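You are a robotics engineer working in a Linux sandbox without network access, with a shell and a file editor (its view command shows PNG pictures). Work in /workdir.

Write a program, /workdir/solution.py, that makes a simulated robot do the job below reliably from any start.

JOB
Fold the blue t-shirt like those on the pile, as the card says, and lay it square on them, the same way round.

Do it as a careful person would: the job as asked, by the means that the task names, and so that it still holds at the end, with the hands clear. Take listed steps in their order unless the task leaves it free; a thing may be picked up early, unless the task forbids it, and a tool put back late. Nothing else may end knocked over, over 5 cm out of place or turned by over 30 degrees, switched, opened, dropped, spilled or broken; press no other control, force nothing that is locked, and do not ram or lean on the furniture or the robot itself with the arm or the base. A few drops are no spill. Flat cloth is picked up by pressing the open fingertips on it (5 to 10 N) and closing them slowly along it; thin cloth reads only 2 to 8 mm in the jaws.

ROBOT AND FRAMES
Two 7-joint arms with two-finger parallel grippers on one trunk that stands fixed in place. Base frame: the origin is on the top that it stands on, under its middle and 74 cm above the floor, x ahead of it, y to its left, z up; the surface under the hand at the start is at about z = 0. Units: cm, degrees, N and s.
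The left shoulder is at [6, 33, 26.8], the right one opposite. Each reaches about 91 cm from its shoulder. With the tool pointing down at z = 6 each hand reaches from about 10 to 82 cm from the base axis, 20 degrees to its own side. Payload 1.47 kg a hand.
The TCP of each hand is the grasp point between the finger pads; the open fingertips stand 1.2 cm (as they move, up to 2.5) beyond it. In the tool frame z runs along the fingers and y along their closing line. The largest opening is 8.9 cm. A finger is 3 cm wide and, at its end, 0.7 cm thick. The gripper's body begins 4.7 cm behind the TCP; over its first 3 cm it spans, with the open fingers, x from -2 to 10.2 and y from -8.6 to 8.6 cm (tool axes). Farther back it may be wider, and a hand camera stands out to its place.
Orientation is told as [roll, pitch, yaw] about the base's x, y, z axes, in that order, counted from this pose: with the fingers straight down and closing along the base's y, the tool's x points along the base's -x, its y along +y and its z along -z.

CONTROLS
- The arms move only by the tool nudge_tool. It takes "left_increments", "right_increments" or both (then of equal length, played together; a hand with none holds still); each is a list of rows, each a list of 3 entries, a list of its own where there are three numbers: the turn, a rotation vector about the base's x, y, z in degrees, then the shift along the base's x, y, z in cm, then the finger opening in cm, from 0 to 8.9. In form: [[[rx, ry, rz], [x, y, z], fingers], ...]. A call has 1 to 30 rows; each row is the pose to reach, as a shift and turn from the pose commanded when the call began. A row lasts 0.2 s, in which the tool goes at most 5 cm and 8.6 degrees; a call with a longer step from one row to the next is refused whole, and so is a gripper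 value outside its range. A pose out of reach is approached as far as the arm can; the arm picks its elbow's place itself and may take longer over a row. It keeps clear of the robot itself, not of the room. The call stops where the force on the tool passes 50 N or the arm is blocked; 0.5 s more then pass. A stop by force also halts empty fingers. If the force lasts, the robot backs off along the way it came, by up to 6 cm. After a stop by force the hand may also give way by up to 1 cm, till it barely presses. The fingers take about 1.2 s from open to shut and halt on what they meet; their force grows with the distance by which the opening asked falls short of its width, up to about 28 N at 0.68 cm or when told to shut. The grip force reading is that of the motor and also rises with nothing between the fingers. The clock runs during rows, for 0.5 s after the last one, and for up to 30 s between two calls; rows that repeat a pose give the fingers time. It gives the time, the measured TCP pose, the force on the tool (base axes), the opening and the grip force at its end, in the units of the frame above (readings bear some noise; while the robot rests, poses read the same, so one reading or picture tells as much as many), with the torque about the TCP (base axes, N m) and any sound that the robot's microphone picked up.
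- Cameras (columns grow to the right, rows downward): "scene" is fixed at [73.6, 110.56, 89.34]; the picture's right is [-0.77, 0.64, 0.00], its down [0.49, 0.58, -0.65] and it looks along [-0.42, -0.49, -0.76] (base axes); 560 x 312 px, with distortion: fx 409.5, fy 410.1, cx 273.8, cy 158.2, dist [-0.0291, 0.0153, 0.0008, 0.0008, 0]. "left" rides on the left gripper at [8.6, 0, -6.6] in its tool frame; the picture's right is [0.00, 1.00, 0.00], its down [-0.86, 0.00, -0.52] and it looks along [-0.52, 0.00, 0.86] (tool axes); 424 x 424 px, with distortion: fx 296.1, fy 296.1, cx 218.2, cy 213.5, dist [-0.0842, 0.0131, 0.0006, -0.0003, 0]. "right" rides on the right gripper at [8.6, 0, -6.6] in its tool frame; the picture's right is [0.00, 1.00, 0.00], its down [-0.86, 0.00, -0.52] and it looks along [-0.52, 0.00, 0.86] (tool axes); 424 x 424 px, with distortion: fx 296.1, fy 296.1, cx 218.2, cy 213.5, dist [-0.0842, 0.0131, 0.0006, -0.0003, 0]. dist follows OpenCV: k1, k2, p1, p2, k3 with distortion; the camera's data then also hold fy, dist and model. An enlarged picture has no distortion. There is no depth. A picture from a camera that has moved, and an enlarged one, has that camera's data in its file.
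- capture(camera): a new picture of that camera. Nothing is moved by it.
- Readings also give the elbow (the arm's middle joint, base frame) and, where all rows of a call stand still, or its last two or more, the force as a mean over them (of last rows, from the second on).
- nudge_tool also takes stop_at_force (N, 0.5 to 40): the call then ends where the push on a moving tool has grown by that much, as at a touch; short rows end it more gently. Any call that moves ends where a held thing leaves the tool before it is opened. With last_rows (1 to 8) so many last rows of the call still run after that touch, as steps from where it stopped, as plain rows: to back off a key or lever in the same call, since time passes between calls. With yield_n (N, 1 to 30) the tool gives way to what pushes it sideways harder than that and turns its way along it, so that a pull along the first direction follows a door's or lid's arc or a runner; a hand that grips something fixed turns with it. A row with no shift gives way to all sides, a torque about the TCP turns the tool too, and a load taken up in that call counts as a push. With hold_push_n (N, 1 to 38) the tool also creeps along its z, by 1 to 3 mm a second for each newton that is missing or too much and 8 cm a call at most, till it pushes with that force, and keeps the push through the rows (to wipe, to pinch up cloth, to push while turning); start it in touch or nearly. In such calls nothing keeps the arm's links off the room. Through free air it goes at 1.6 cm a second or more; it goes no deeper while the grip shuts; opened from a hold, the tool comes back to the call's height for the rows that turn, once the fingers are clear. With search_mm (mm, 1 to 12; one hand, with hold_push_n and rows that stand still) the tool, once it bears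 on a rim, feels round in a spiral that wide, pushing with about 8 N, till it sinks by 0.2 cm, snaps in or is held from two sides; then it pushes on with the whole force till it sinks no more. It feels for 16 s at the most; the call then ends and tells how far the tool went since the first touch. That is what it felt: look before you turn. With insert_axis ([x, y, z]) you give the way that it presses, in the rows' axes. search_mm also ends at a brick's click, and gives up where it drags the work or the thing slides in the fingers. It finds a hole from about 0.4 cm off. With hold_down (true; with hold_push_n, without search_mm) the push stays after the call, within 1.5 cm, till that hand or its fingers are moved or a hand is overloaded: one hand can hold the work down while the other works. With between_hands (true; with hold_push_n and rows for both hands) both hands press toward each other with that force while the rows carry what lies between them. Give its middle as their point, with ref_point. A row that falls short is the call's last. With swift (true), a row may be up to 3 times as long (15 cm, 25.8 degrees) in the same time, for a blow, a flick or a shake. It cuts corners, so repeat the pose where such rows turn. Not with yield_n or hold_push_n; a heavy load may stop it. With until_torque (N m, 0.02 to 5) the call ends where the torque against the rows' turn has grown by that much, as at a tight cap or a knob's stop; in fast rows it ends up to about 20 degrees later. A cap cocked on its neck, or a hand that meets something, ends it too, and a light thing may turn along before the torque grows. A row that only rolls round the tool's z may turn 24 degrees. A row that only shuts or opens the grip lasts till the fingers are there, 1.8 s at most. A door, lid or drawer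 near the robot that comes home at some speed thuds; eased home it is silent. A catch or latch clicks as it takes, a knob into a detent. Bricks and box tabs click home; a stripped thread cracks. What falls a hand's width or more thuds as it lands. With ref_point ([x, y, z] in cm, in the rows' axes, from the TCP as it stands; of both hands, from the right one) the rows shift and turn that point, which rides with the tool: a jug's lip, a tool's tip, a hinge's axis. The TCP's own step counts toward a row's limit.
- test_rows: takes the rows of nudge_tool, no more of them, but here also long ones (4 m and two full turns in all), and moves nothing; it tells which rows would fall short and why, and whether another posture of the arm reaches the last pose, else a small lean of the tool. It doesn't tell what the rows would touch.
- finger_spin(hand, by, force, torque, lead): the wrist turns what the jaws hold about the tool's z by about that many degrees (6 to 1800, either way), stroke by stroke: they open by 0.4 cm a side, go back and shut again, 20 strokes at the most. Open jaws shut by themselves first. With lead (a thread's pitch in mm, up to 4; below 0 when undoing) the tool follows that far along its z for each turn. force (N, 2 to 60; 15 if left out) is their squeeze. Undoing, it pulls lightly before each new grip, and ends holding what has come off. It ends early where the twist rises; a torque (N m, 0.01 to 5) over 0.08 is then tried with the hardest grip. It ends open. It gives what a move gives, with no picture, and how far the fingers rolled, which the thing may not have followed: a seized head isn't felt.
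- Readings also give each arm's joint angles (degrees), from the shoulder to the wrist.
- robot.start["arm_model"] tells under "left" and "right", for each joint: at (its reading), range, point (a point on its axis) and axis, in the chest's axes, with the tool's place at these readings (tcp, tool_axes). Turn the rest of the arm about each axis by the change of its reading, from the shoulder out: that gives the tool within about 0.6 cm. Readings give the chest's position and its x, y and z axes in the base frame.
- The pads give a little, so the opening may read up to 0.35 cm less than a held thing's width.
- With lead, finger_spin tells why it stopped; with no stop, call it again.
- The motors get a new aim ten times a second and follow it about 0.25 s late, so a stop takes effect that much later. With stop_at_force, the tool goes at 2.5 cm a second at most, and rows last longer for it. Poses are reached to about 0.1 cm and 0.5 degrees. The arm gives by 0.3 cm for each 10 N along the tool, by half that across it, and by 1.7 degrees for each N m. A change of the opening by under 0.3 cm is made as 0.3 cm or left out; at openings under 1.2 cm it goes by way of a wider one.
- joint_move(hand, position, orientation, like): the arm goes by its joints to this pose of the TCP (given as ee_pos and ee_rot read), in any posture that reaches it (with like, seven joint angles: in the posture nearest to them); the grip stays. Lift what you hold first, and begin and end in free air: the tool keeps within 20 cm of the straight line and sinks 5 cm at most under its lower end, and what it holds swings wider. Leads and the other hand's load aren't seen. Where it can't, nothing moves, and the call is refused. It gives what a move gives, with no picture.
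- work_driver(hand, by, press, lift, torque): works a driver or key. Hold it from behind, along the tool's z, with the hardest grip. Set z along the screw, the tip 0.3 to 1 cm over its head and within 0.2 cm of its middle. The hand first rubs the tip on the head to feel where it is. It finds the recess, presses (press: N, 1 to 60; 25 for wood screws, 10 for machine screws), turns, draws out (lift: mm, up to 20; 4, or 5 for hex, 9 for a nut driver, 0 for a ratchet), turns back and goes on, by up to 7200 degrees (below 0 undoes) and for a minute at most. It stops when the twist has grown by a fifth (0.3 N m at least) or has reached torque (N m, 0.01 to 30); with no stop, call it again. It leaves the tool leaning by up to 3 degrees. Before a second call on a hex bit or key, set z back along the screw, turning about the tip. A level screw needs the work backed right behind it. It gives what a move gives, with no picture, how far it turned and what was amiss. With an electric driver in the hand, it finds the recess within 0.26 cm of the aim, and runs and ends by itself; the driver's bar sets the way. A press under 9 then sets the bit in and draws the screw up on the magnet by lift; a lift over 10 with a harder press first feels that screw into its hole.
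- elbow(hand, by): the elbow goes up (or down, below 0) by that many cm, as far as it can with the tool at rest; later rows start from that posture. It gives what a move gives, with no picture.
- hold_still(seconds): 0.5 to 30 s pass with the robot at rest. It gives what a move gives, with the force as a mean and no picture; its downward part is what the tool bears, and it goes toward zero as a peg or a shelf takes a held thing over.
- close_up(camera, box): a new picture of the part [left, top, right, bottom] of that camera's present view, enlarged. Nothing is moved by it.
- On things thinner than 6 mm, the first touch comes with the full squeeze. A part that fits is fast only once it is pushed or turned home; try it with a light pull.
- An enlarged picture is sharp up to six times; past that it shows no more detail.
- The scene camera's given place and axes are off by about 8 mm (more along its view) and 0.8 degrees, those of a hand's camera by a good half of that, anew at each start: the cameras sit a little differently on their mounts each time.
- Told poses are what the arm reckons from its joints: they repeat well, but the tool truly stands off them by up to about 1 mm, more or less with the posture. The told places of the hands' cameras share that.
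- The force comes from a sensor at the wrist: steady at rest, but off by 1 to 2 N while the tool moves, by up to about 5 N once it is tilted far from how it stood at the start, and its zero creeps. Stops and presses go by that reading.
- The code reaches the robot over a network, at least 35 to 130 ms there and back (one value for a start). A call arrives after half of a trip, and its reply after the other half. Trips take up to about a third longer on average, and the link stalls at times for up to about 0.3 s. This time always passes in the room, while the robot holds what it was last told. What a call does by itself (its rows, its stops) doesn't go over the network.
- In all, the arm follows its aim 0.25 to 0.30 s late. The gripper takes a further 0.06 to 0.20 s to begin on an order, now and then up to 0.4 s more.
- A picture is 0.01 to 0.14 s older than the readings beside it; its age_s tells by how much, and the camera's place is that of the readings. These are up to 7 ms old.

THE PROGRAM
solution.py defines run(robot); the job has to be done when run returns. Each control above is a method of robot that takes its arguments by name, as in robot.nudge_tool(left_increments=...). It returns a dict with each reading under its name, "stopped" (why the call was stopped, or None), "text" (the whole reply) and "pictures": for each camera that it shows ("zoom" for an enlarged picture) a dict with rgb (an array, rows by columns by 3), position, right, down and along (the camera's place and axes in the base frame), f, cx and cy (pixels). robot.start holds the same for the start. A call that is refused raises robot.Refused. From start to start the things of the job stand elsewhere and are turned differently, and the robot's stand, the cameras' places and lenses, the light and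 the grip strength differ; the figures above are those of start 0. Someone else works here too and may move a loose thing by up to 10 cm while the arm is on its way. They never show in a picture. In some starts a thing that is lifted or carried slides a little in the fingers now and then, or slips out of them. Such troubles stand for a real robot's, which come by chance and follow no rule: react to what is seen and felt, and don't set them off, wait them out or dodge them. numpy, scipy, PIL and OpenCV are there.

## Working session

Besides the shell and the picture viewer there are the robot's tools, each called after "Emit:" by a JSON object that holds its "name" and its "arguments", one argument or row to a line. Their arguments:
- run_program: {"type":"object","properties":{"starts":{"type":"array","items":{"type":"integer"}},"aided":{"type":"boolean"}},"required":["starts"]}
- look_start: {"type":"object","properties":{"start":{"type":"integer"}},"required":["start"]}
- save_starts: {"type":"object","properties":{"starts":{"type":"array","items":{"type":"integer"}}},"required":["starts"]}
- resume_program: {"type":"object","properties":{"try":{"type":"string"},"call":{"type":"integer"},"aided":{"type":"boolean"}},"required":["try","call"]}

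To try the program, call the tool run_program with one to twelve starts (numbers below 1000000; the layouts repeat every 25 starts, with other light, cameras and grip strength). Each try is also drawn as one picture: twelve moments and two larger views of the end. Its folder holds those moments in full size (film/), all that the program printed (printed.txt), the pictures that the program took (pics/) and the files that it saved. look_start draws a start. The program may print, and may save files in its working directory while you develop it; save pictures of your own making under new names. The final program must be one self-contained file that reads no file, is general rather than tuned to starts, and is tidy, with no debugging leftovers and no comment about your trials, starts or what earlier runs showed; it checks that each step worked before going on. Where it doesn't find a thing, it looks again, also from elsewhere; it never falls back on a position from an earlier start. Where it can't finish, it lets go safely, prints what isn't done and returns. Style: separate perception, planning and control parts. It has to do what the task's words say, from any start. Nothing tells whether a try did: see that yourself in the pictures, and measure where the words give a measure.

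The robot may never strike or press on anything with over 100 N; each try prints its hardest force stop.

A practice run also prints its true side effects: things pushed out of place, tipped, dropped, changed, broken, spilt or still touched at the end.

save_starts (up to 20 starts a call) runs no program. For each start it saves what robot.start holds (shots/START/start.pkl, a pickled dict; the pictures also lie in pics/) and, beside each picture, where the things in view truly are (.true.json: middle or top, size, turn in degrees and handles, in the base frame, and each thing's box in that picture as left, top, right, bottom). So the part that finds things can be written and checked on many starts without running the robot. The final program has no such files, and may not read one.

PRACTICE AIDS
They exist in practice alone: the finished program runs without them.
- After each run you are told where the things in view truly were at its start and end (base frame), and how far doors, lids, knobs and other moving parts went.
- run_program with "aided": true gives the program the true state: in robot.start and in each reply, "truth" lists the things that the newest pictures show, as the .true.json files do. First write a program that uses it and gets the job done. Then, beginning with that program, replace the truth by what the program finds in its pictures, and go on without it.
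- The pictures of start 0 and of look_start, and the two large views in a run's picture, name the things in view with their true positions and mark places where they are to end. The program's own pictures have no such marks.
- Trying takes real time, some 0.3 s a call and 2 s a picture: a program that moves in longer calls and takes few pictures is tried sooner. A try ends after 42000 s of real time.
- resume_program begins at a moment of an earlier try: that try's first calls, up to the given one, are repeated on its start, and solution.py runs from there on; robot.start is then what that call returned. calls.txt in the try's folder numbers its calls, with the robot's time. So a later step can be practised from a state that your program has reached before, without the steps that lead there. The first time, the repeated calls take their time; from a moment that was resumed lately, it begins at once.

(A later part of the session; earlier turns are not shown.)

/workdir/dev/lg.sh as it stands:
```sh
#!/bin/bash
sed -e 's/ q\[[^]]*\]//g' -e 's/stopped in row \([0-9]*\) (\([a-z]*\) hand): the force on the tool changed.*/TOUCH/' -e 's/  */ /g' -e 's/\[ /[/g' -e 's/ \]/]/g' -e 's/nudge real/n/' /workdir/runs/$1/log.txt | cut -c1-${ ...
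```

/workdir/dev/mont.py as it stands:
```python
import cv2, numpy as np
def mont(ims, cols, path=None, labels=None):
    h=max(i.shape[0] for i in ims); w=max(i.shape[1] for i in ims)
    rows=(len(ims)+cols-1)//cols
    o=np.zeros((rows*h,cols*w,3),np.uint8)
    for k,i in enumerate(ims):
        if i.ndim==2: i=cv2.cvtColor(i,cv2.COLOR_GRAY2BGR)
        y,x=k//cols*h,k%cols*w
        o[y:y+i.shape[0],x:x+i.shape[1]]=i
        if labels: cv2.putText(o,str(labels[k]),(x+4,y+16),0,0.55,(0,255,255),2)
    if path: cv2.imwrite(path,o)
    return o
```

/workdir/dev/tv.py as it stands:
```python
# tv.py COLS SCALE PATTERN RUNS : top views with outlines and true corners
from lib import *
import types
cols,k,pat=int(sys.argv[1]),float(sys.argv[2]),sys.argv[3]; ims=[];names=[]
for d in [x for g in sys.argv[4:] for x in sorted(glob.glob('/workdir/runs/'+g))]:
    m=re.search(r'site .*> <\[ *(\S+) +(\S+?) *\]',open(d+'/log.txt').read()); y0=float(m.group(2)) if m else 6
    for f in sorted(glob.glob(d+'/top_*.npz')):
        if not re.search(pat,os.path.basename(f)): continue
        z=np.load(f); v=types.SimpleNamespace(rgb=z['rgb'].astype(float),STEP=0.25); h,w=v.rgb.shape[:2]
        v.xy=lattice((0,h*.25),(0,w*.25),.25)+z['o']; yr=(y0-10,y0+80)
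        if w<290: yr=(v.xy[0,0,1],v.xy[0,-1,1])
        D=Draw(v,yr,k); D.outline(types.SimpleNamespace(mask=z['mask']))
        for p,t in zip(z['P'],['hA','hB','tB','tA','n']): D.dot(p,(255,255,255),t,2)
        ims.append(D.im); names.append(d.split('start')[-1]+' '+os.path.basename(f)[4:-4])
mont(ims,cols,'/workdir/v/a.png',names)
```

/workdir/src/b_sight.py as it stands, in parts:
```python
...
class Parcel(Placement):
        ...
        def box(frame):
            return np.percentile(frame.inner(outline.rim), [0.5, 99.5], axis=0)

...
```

Emit:
{"name": "run_program", "arguments": {
  "starts": [40,26,48,56],
  "aided": true
}}

```text
start 40: the program ran to its end; ended at 325 s after 112 calls; force stops 0; side effects: none; picture: runs/029_start40/film.png
truly, at the start (base frame, cm): blue t-shirt middle [31.5, 22.5, 4.3], its own corners (two of the hem, then the upper outer ends) [[35.2, 22.5, 0.3], [38.3, 18.1, 0.2], [25.1, 16.6, 0.1], [26.3, 35.0, 0.1]], the middle of its top edge [31.7, 23.0, 0.9], 13% lying open; folded blue t-shirt middle [27.6, 55.9, 2.9], turned 89.0 degrees; folded blue t-shirt middle [25.9, 56.8, 0.9], turned 87.0 degrees
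truly, at the end (base frame, cm): blue t-shirt middle [27.7, 17.2, 1.0], its own corners (two of the hem, then the upper outer ends) [[19.0, 42.2, 2.2], [31.9, 42.1, 2.4], [26.4, 0.9, 2.9], [34.8, 1.5, 1.2]], the middle of its top edge [28.7, -10.3, 0.2], 41% lying open
Attempt 1 failed: the sides are not folded in evenly.
Not done: the shirt does not lie neatly folded on the pile (no attempt worked).

start 26: the program ran to its end; ended at 381 s after 138 calls; force stops 0; side effects: none; picture: runs/029_start26/film.png
truly, at the start (base frame, cm): blue t-shirt middle [35.7, 6.8, 4.3], its own corners (two of the hem, then the upper outer ends) [[37.7, 3.7, 0.3], [35.7, -1.3, 0.2], [27.2, 8.9, 0.1], [43.2, 18.0, 0.1]], the middle of its top edge [36.2, 6.9, 0.9], 14% lying open; folded blue t-shirt middle [58.9, 29.1, 2.9], turned 49.0 degrees; folding card middle [33.6, 55.8, 10.7], turned 41.0 degrees; folded blue t-shirt middle [57.9, 30.5, 0.9], turned 47.0 degrees
truly, at the end (base frame, cm): blue t-shirt middle [36.9, 13.0, 1.3], its own corners (two of the hem, then the upper outer ends) [[37.3, 26.3, 1.9], [51.2, 15.3, 2.7], [47.9, 8.3, 1.1], [39.7, 23.7, 0.7]], the middle of its top edge [44.5, 23.2, 0.9], 28% lying open
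Attempt 1 failed: the shirt is not folded to size.
Not done: the shirt does not lie neatly folded on the pile (no attempt worked).

start 48: the program ran to its end; ended at 371 s after 126 calls; force stops 0; side effects: none; picture: runs/029_start48/film.png
truly, at the start (base frame, cm): blue t-shirt middle [34.0, 16.5, 4.3], its own corners (two of the hem, then the upper outer ends) [[37.5, 17.9, 0.3], [42.0, 15.0, 0.2], [30.4, 8.6, 0.1], [24.4, 26.0, 0.1]], the middle of its top edge [34.0, 17.0, 0.9], 13% lying open; folded blue t-shirt middle [34.6, 48.1, 2.9], turned 94.0 degrees; folded blue t-shirt middle [33.0, 48.3, 0.9], turned 92.0 degrees
truly, at the end (base frame, cm): blue t-shirt middle [34.4, 20.9, 3.2], its own corners (two of the hem, then the upper outer ends) [[43.7, 11.9, 0.2], [34.9, 2.7, 0.2], [31.1, 10.4, 3.7], [31.9, 29.1, 0.1]], the middle of its top edge [34.4, 27.1, 5.7], 16% lying open
Attempt 1 failed: stopped in row 24 (left hand): the arm was blocked (arm near the other arm); the commanded pose is now the measured one.
Not done: the shirt does not lie neatly folded on the pile (no attempt worked).

start 56: the program ran to its end; ended at 337 s after 122 calls; force stops 0; side effects: none; picture: runs/029_start56/film.png
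truly, at the start (base frame, cm): blue t-shirt middle [23.1, 7.8, 4.3], its own corners (two of the hem, then the upper outer ends) [[25.6, 5.0, 0.3], [24.2, -0.2, 0.2], [14.4, 8.7, 0.1], [29.0, 20.0, 0.1]], the middle of its top edge [23.6, 8.0, 0.9], 13% lying open; folding card middle [26.0, 57.7, 10.7], turned 49.0 degrees; folded blue t-shirt middle [51.2, 28.9, 2.9], turned 48.0 degrees; folded blue t-shirt middle [50.3, 30.4, 0.9], turned 45.0 degrees
truly, at the end (base frame, cm): blue t-shirt middle [30.9, 11.6, 1.3], its own corners (two of the hem, then the upper outer ends) [[33.1, 25.9, 0.7], [45.0, 14.9, 1.1], [37.1, 14.5, 0.5], [38.3, 13.8, 1.3]], the middle of its top edge [38.6, 18.1, 3.2], 27% lying open
Attempt 1 failed: the shirt is not folded to size.
Not done: the shirt does not lie neatly folded on the pile (no attempt worked).
```

```bash
cd /workdir; ls runs/029_start40/pics | wc -l; for d in runs/029_*; do echo $d $(grep -E "= spread|= find_hem|= find_shoulder|>> lay_out" $d/log.txt | sed -e 's/ *= spread//' -e 's/ *= find_\([a-z]*\).*/\1/' -e 's/>> lay_out.*/LAY/' | tr '\n' ' '); done;  python dev/tv.py 5 1.0 'drape|lay_out|fold_' '029_*'
```

```text
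44
runs/029_start26 69.0 hem 76.9 shoulder 64.4 LAY 62.7 LAY
runs/029_start40 69.5 70.9 hem 73.7 shoulder 63.5 LAY 62.4 LAY
runs/029_start48 60.9 70.7 hem 73.4 shoulder 62.3 LAY 63.3 LAY
runs/029_start56 66.1 hem 77.1 shoulder 61.3 LAY 62.4 LAY
```

View /workdir/v/a.png

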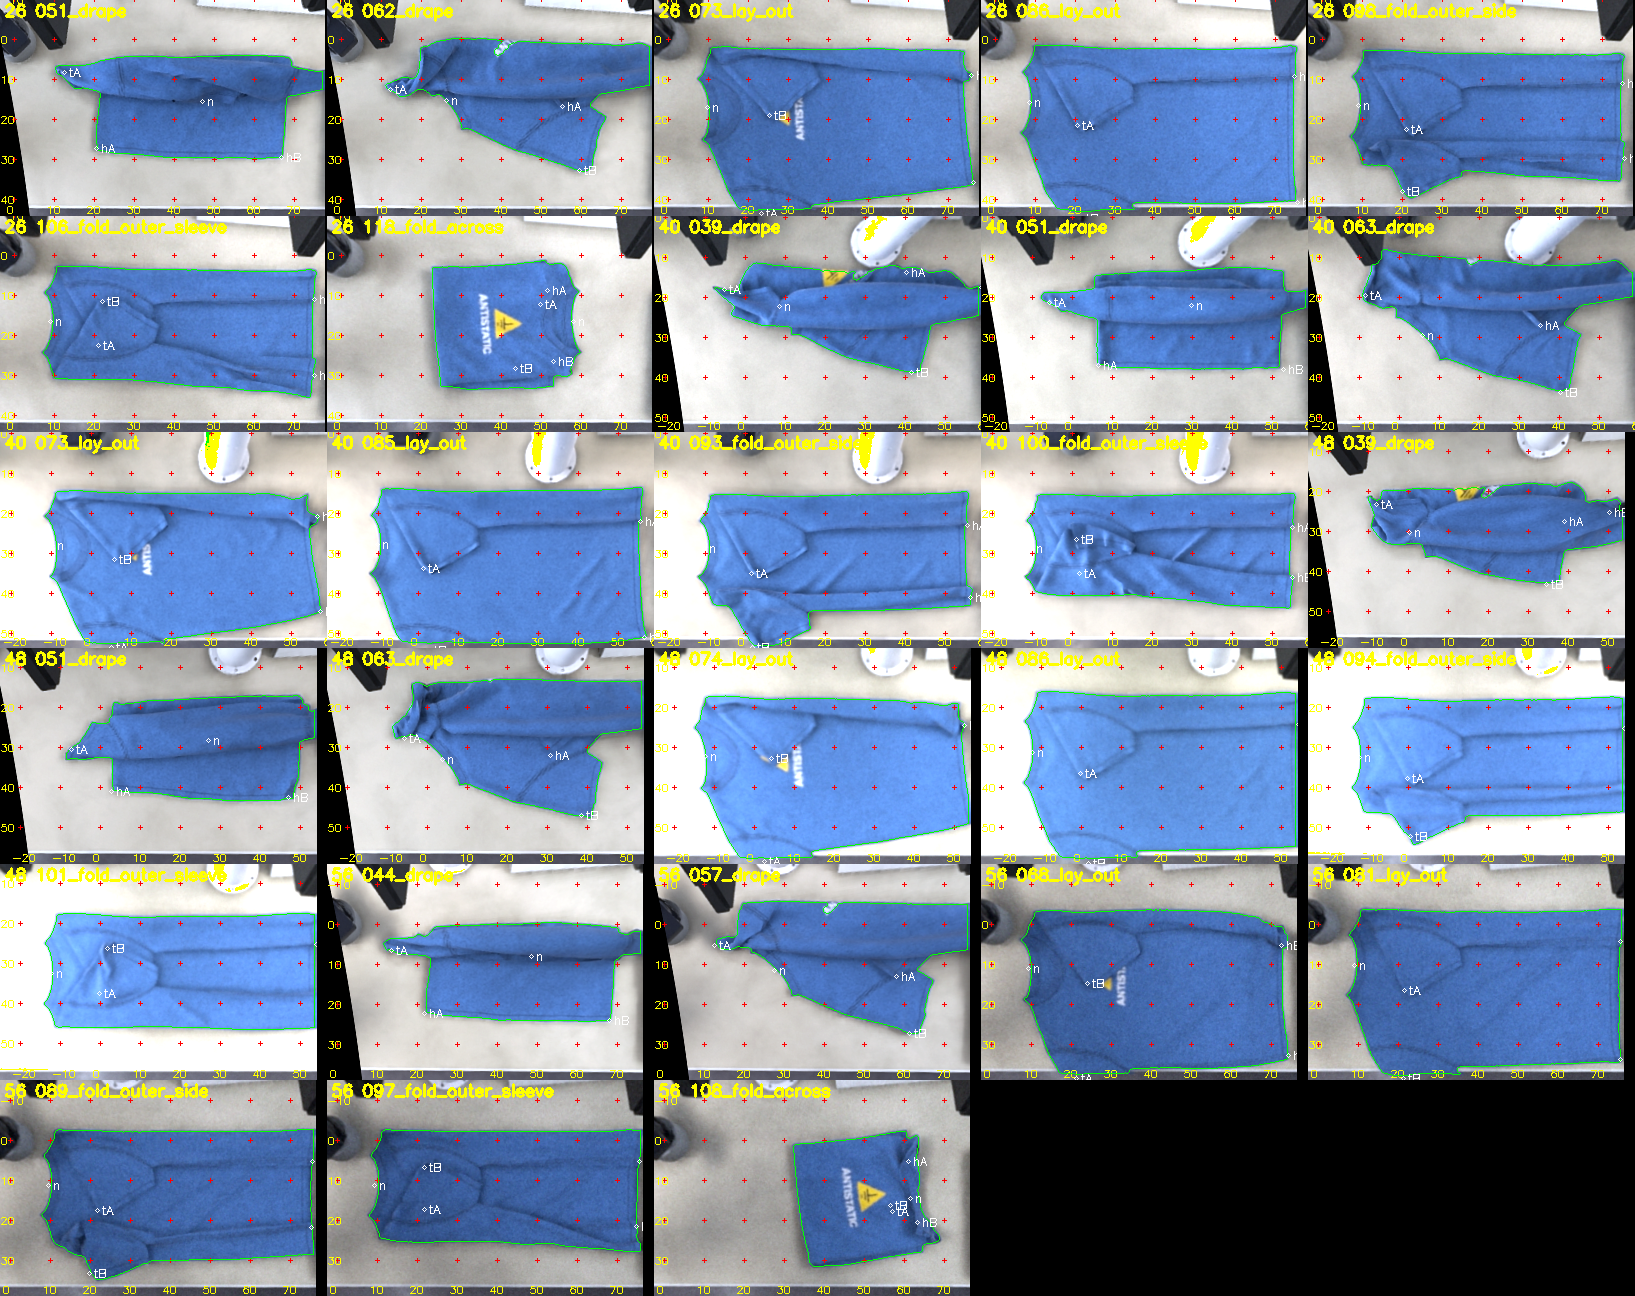

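```bash
cd /workdir; for s in 26 40 48 56; do echo "=== $s"; dev/lg.sh 029_start$s 150 | sed -n '/= open_out/,/>> tidy_up/p' | grep -v "TOUCH\|joint\|find_collar\|  frame\| frame\|o8\.\|o3\.[4-8].* | \|= fold_outer\|!! attempt\|!! fold_and\|>> fold_" ; done
```

```text
=== 26
 = open_out <[15.8 7.] -0.2 >
 inner [14.5 14.5 14. 13.8 13.8 13.8 13.8 13.8 14. 14.]
 outer [22.6 26.8 26.8 26.5 24.8 24.8 25. 24.8 24.8 24.5]
 width [37.1 41.2 40.8 40.2 38.5 38.5 38.8 38.5 38.8 38.5]
>> pinch (l:Aim([38.5 73. 0.] y90) r:Aim([38.4 18.9 0.] y90))
#90 n 86 t=261.1 | l [38.5 73.1 0.3] F[0.1 -0.2 0.9] o0.0 | r [38.4 19. 0.3] F[-0.1 0.4 4.3] o0.3 
#91 n 21 t=262.4 | l [38.5 73.1 0.8] F[0.3 -0.6 0.] o3.5 
#92 n 26 t=264.2 | l [37.8 72.3 2.2] F[0.1 -0.3 -0.2] o3.5 
#94 n 29 t=267.7 | l [37.8 72.3 0.3] F[0.8 -0.3 3.8] o0.19 
#95 n 42 t=270.9 | l [26.9 73. 2.1] F[0.1 -1.3 0.3] o0.19 | r [26.1 19. 2.2] F[0. 0. 0.1] o0.3 
#96 n 27 t=272.6 | l [24.9 73. 14.1] F[0.3 -0.1 -0.6] o2.51 | r [24.1 18.9 14.2] F[0. 0. 0.] o2.51 
#98 pic left TRUTH [10.8 74.9 1.7] [29.7 75.4 1.2] [38. 20.1 1.] [22.4 21. 1.1] [16.5 8.9 0.2] open 0.6 top 4.4 
 inner [14.2 14.4 14.2 14.2 14.5 14.8 14.9 15.2 15.2 15.5]
 outer [14.5 17.5 21.2 17.9 14.8 15. 15.5 15.5 15.2 15.5]
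 width [28.8 31.9 35.5 32.1 29.2 29.8 30.4 30.8 30.5 31.]
>> pinch (r:Aim([37.9 22.9 0.] y87))
#99 n 2 t=279.9 | r [37.7 23. 2.2] F[-0.1 0. 0.] o3.46 
#101 n 87 t=287.6 | r [38. 22.9 0.2] F[-0.4 0.4 4.1] o0.34 
#102 n 63 t=291.4 | r [13.3 24. 2.8] F[0.2 0.2 0.1] o0.34 
#103 n 19 t=293.5 | r [8.8 24.2 15.] F[0.1 -0.1 -0.2] o2.47 
#106 pic left TRUTH [10.8 74.9 1.7] [29.9 75. 1.2] [11.3 22.1 2.4] [22.4 21. 1.] [16.5 8.9 0.2] open 0.57 top 2.7 
 inner [14. 14.2 14. 14. 14.2 14.6 14.8 14.8 15. 15.2]
 outer [14. 14. 13.8 13.8 14. 14.5 14.5 14.6 14.9 15.]
 width [28. 28.2 27.8 27.8 28.2 29.1 29.2 29.4 29.9 30.2]
#107 pic scene TRUTH [10.8 74.9 1.7] [29.9 75. 1.2] [11.3 22.1 2.4] [22.4 21. 1.] [16.5 8.9 0.2] open 0.57 top 2.7 
>> pinch (l:Aim([4.5 12.2 0.] y-3) r:Aim([29.2 11.4 0.] y-3) 0.2)
#111 n 84 t=314.6 | l [4.8 12.1 0.4] F[0.6 -0. 6.] o0.65 | r [29.3 11.7 0.4] F[-0.8 1.1 6.2] o0.49 
 = folding_line <[19.5 -0.2] 0.3 >
#112 n 41 t=317.8 | l [6.7 -0.7 16.8] F[0.5 -0.8 -0.4] o0.23 | r [32.1 -0.1 16.8] F[-0.6 -0.1 -0.2] o0.42 
#113 pic scene TRUTH [8.5 51.7 1.7] [27.4 53.3 1.2] [14.9 6.2 8.1] [24. 1.9 8.5] [19.1 -0.7 19.4] open 0.47 top 21.7 
 = sideways_shift -0.6
#114 n 68 t=323.6 | l [4.2 53.5 2.] F[0.3 -0.4 0.2] o0.23 | r [29.5 55.2 2.1] F[-0.6 -0.1 1.] o0.42 
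#115 n 21 t=326.5 | l [3.9 58.3 13.9] F[0.1 -0.6 -0.2] o2.43 | r [29.3 60.2 13.7] F[-0.4 0.2 -0.1] o2.47 
#118 pic left TRUTH [8.6 51.4 1.] [26.5 53. 0.8] [28.1 43.6 1.1] [12.1 49.9 0.6] [16.4 58.1 0.2] open 0.31 top 3.7 
!! fold_across Trouble('the shirt is not folded to size')
>> tidy_up ()
=== 40
 = open_out <[27.7 -11.5] 0.8 >
 inner [14. 13.5 13. 13. 13. 13. 13. 13. 12.8 13.]
 outer [23. 24.5 24.5 24.8 25. 25.2 25.2 25.2 25.5 25.]
 width [37. 38. 37.5 37.8 38. 38.2 38.2 38.2 38.2 38.]
>> pinch (l:Aim([48.9 54.8 0.] y91) r:Aim([48.9 0.8 0.] y91))
#89 n 106 t=266.4 | l [49.2 55. 0.3] F[0.1 -0. 4.] o0.43 | r [48.9 0.8 0.2] F[-0.2 0.7 3.7] o0.37 
#90 n 50 t=269.5 | l [39.8 54.5 2.] F[0.5 -0.1 0.] o0.43 | r [39.8 0.6 2.] F[0.3 0.5 0.4] o0.37 
#91 n 23 t=272.1 | l [37.8 54.7 14.2] F[0. 0.1 -0.1] o2.51 | r [37.9 0.6 14.2] F[0. 0. 0.2] o2.45 
#93 pic left TRUTH [22.9 55.4 1.8] [41. 56.2 1.2] [53.4 1.6 0.6] [34.8 1.3 1.2] [28.7 -10.3 0.2] open 0.6 top 2.9 
 inner [13.8 13.5 13.2 13.2 13.5 13.5 14. 14. 14. 14.2]
 outer [14. 22. 24. 21.6 15.2 15.2 15. 14.8 14.5 14.2]
 width [27.8 35.5 37.2 34.9 28.8 28.8 29. 28.8 28.5 28.5]
>> pinch (r:Aim([48.9 5.4 0.] y90))
#94 n 3 t=280.1 | r [48.9 5.4 2.3] F[0.1 0.1 0.3] o3.47 
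#96 n 97 t=287.9 | r [49.1 5.4 0.2] F[-0.3 -0.2 3.7] o0.4 
#97 n 53 t=291.8 | r [24.8 5.6 2.8] F[0.2 -0. 0.4] o0.4 
#98 n 13 t=294.0 | r [20.3 5.6 15.] F[-0.2 0. 0.] o2.48 
#100 pic left TRUTH [23.3 55. 1.8] [35.8 54.8 2.] [26.4 1. 2.9] [34.8 1.5 1.2] [28.7 -10.3 0.2] open 0.51 top 3.8 
 inner [13.8 13.5 13.2 13.2 13.5 13.9 14. 14. 14. 14.]
 outer [11.2 11.5 11.5 11.4 11.8 12. 12.5 13.5 14. 14.2]
 width [25. 25. 24.8 24.6 25.2 25.9 26.5 27.5 28. 28.2]
!! fold_across Trouble('the sides are not folded in evenly')
>> tidy_up ()
=== 48
 = open_out <[31.1 -14.2] 0.1 >
 inner [15. 14.8 14. 13.8 14. 14. 14. 14. 14. 14.5]
 outer [22.1 26.5 26.8 26.5 24.8 24.8 24.5 24.5 24.2 24.]
 width [37.1 41.2 40.8 40.2 38.8 38.8 38.5 38.5 38.2 38.5]
>> pinch (l:Aim([53.2 51.5 0.] y90) r:Aim([53.6 -2.1 0.] y90))
#90 n 102 t=269.5 | l [53.4 51.4 0.2] F[-0.2 0.2 2.5] o0.38 | r [53.7 -2.1 0.3] F[0.4 0.2 3.5] o0.38 
#91 n 46 t=272.6 | l [41. 51.5 2.1] F[-0.1 0. -0.1] o0.38 | r [40.9 -2.2 2.] F[0.6 0.3 0.6] o0.38 
#92 n 24 t=275.3 | l [39. 51.5 14.2] F[-0.1 0.5 -0.2] o2.5 | r [39.1 -2.2 14.2] F[-0.1 -0.3 0.] o2.5 
#94 pic left TRUTH [25.3 53.9 1.8] [40.7 55.1 1.8] [52.2 0.4 0.8] [37.7 -0.3 1.] [32.6 -12.4 0.2] open 0.59 top 3.0 
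 inner [14.8 14.5 14. 13.8 14. 14. 14. 14. 14. 14.5]
 outer [14. 17.9 20.9 17.9 14.8 14.8 14.8 15. 14.8 14.5]
 width [28.8 32.4 34.9 31.6 28.8 28.8 28.8 29. 28.8 29.]
>> pinch (r:Aim([52.7 2.7 0.] y90))
#95 n 3 t=282.8 | r [52.7 2.8 2.3] F[0.5 -0. 0.] o3.49 
#97 n 42 t=287.3 | r [52.7 2.9 0.2] F[-0.2 0.1 3.6] o0.38 
#98 n 78 t=292.0 | r [28.2 2.5 2.7] F[0.5 0.5 0.8] o0.38 
#99 n 18 t=294.1 | r [23.8 2.6 15.] F[0.2 -0.1 0.7] o2.53 
#101 pic left TRUTH [25.3 53.9 1.8] [37.6 54.6 1.7] [26.3 1.5 2.1] [37.6 -0.3 1.] [32.5 -12.4 0.2] open 0.56 top 3.1 
 inner [14.8 14.5 14. 13.8 14. 14. 14. 13.8 14. 14.2]
 outer [13.5 13.8 13.8 13.5 13.5 13.8 14. 14.5 14.5 14.2]
 width [28.2 28.2 27.8 27.2 27.5 27.8 28. 28.2 28.5 28.5]
#102 pic scene TRUTH [25.3 53.9 1.8] [37.6 54.6 1.7] [26.3 1.5 2.1] [37.6 -0.3 1.] [32.5 -12.4 0.2] open 0.56 top 3.1 
>> pinch (l:Aim([19.5 -9.1 0.] y0) r:Aim([44.5 -9.8 0.] y0) 0.2)
#106 n 102 t=311.7 | l [19.6 -9.3 0.5] F[0.1 1.1 4.7] o0.35 | r [44.6 -9.7 0.5] F[0.1 0.8 5.] o0.35 
 = folding_line <[32.1 -25.5] 0.1 >
#107 n 46 t=315.6 | l [19.3 -25.2 16.7] F[0.9 0.2 -0.1] o0.29 | r [45. -25.9 16.7] F[-0.4 0.3 0.] o0.32 
#108 pic scene TRUTH [24.9 28.3 1.8] [37.3 29.2 1.7] [27.1 -20.3 7.9] [36.8 -23.2 9.2] [33.1 -26. 18.8] open 0.46 top 21.2 
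 = sideways_shift -0.1
#109 n 82 t=321.7 | l [18.4 25.2 10.] F[0.1 0.3 -0.1] o0.29 | r [44. 26.6 9.8] F[0.7 0.1 -0.8] o0.32 stopped in row 24 (left hand): the arm was blocke
!! fold_across Trouble('stopped in row 24 (left hand): the arm was blocked (arm near the other arm); the commanded pose is now the measured one')
>> tidy_up ()
=== 56
 = open_out <[10.2 7.6] -0.1 >
 inner [14. 14. 13.5 13.2 13.5 13.5 13.2 13.5 13.5 13.8]
 outer [23. 27.5 27. 27. 25.2 25.2 25. 24.8 24.5 24.2]
 width [37. 41.5 40.5 40.2 38.8 38.8 38.2 38.2 38. 38.]
>> pinch (l:Aim([32.5 73.3 0.] y90) r:Aim([32.7 19.6 0.] y90))
#85 n 64 t=238.9 | l [32.6 73.4 0.3] F[-0.1 0.6 2.6] o0.28 | r [32.7 19.7 0.2] F[-0.3 0.4 4.5] o0.28 
#86 n 31 t=241.9 | l [21.8 73.4 2.1] F[-0.3 0. 0.1] o0.28 | r [20.8 19.5 2.] F[0.2 0.4 0.6] o0.28 
#87 n 14 t=243.7 | l [19.7 73.2 14.1] F[-0.3 -0.1 -0.4] o2.48 | r [19. 19.7 14.2] F[0.1 0.1 0.6] o2.48 
#89 pic left TRUTH [5.1 75.5 0.8] [21.6 75.1 0.9] [33.3 19.6 0.6] [17.3 21.6 1.] [11.1 9.3 0.2] open 0.63 top 4.0 
 inner [14. 14.1 14. 14.2 14.5 14.8 15. 15.2 15.2 15.8]
 outer [15.6 20. 22.2 19.5 17.8 17.5 17. 17. 16.2 15.8]
 width [29.6 34.1 36.2 33.8 32.2 32.2 32. 32.2 31.5 31.5]
>> pinch (r:Aim([33.2 23.7 0.] y88))
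#90 n 3 t=252.3 | r [33.2 23.7 2.2] F[0.1 0.1 0.3] o3.52 
#92 n 58 t=260.0 | r [33.1 23.8 0.2] F[0.1 0.4 4.8] o0.36 
#93 n 33 t=263.8 | r [7.7 24.6 2.9] F[-0.1 0.3 0.5] o0.36 
#94 n 12 t=266.6 | r [3.2 24.8 14.8] F[0.1 0.2 0.5] o2.48 
#97 pic left TRUTH [5.3 75.4 0.8] [21.4 74.6 1.1] [6.6 21.8 2.5] [17.2 21.7 0.8] [11.1 9.2 0.2] open 0.55 top 3.8 
 inner [13.5 13.8 13.5 13.8 14. 14. 14.2 14.5 14.5 14.8]
 outer [14. 14.2 14. 13.8 13.5 14. 13.8 14. 14.5 14.8]
 width [27.5 28. 27.5 27.5 27.5 28. 28. 28.5 29. 29.5]
#98 pic scene TRUTH [5.3 75.4 0.8] [21.4 74.6 1.1] [6.6 21.8 2.5] [17.2 21.7 0.8] [11.1 9.2 0.2] open 0.55 top 3.8 
>> pinch (l:Aim([-0.7 12.8 0.] y-2) r:Aim([23.6 12.4 0.] y-2) 0.2)
#102 n 108 t=286.5 | l [-0.5 12.6 0.5] F[-0.4 1.4 6.7] o0.44 | r [23.5 12.6 0.4] F[0.3 0.8 7.5] o0.64 
 = folding_line <[11.3 5.6] -1.0 >
#103 n 54 t=289.1 | l [-1.2 5.5 16.8] F[0.9 0.8 0.4] o0.36 | r [23.7 5.5 16.8] F[-0.5 -0.4 0.3] o0.4 
#104 pic scene TRUTH [5. 60. 0.8] [21.1 59.6 1.1] [7.2 11.3 8.5] [16.7 8.4 8.3] [11.7 3.5 18.] open 0.48 top 20.0 
 = sideways_shift 0.7
#105 n 139 t=295.6 | l [0.6 60.9 2.1] F[0.6 1.1 1.3] o0.36 | r [25.4 59.2 2.1] F[-0.6 0.2 2.4] o0.32 
#106 n 51 t=298.6 | l [0.6 65.8 13.9] F[0.4 0.4 0.4] o2.44 | r [25.6 64.3 13.8] F[0.1 0.2 0.4] o2.52 
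#108 pic left TRUTH [5.2 60.9 0.7] [20.5 63.2 0.7] [16.2 56.3 0.5] [17.6 56.9 1.3] [14.3 61.3 2.9] open 0.29 top 5.9 
!! fold_across Trouble('the shirt is not folded to size')
>> tidy_up ()
```

```bash
cd /workdir; python - <<'E'
import cv2,glob,sys
sys.path.insert(0,'dev')
from mont import mont
ims=[];n=[]
print(sorted(glob.glob('runs/029_start56/pics/*.png'))[-8:],sorted(glob.glob('runs/029_start48/film/*.png')))
def add(f,box=None,g=1.5):
    im=cv2.imread(f)
    if box: im=im[box[1]:box[3],box[0]:box[2]]
    k=560/im.shape[1]; ims.append(cv2.resize(cv2.convertScaleAbs(im,alpha=g),None,fx=k,fy=k,interpolation=cv2.INTER_CUBIC)); n.append(f[5:])
L=sorted(glob.glob('runs/029_start56/pics/*_left.png')); S=sorted(glob.glob('runs/029_start56/pics/*_scene.png'))
L=[f for f in L if f>S[-2]]
add(L[0],(60,90,300,270),1.8); add(S[-2]); add(S[-1])
S=sorted(glob.glob('runs/029_start48/pics/*_scene.png')); add(S[-2],g=1)
add(sorted(glob.glob('runs/029_start48/film/*.png'))[-2],g=1)
S=sorted(glob.glob('runs/029_start26/pics/*_scene.png')); add(S[-2],g=1.2)
mont(ims,3,'v/b.png',n)
E
```

```text
['runs/029_start56/pics/125_left.png', 'runs/029_start56/pics/126_scene.png', 'runs/029_start56/pics/133_scene.png', 'runs/029_start56/pics/138_left.png', 'runs/029_start56/pics/141_left.png', 'runs/029_start56/pics/143_left.png', 'runs/029_start56/pics/150_left.png', 'runs/029_start56/pics/153_scene.png'] ['runs/029_start48/film/00_0s.png', 'runs/029_start48/film/01_22s.png', 'runs/029_start48/film/02_48s.png', 'runs/029_start48/film/03_70s.png', 'runs/029_start48/film/04_98s.png', 'runs/029_start48/film/05_125s.png', 'runs/029_start48/film/06_162s.png', 'runs/029_start48/film/07_197s.png', 'runs/029_start48/film/08_249s.png', 'runs/029_start48/film/09_294s.png', 'runs/029_start48/film/10_336s.png',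 'runs/029_start48/film/11_371s.png']
```

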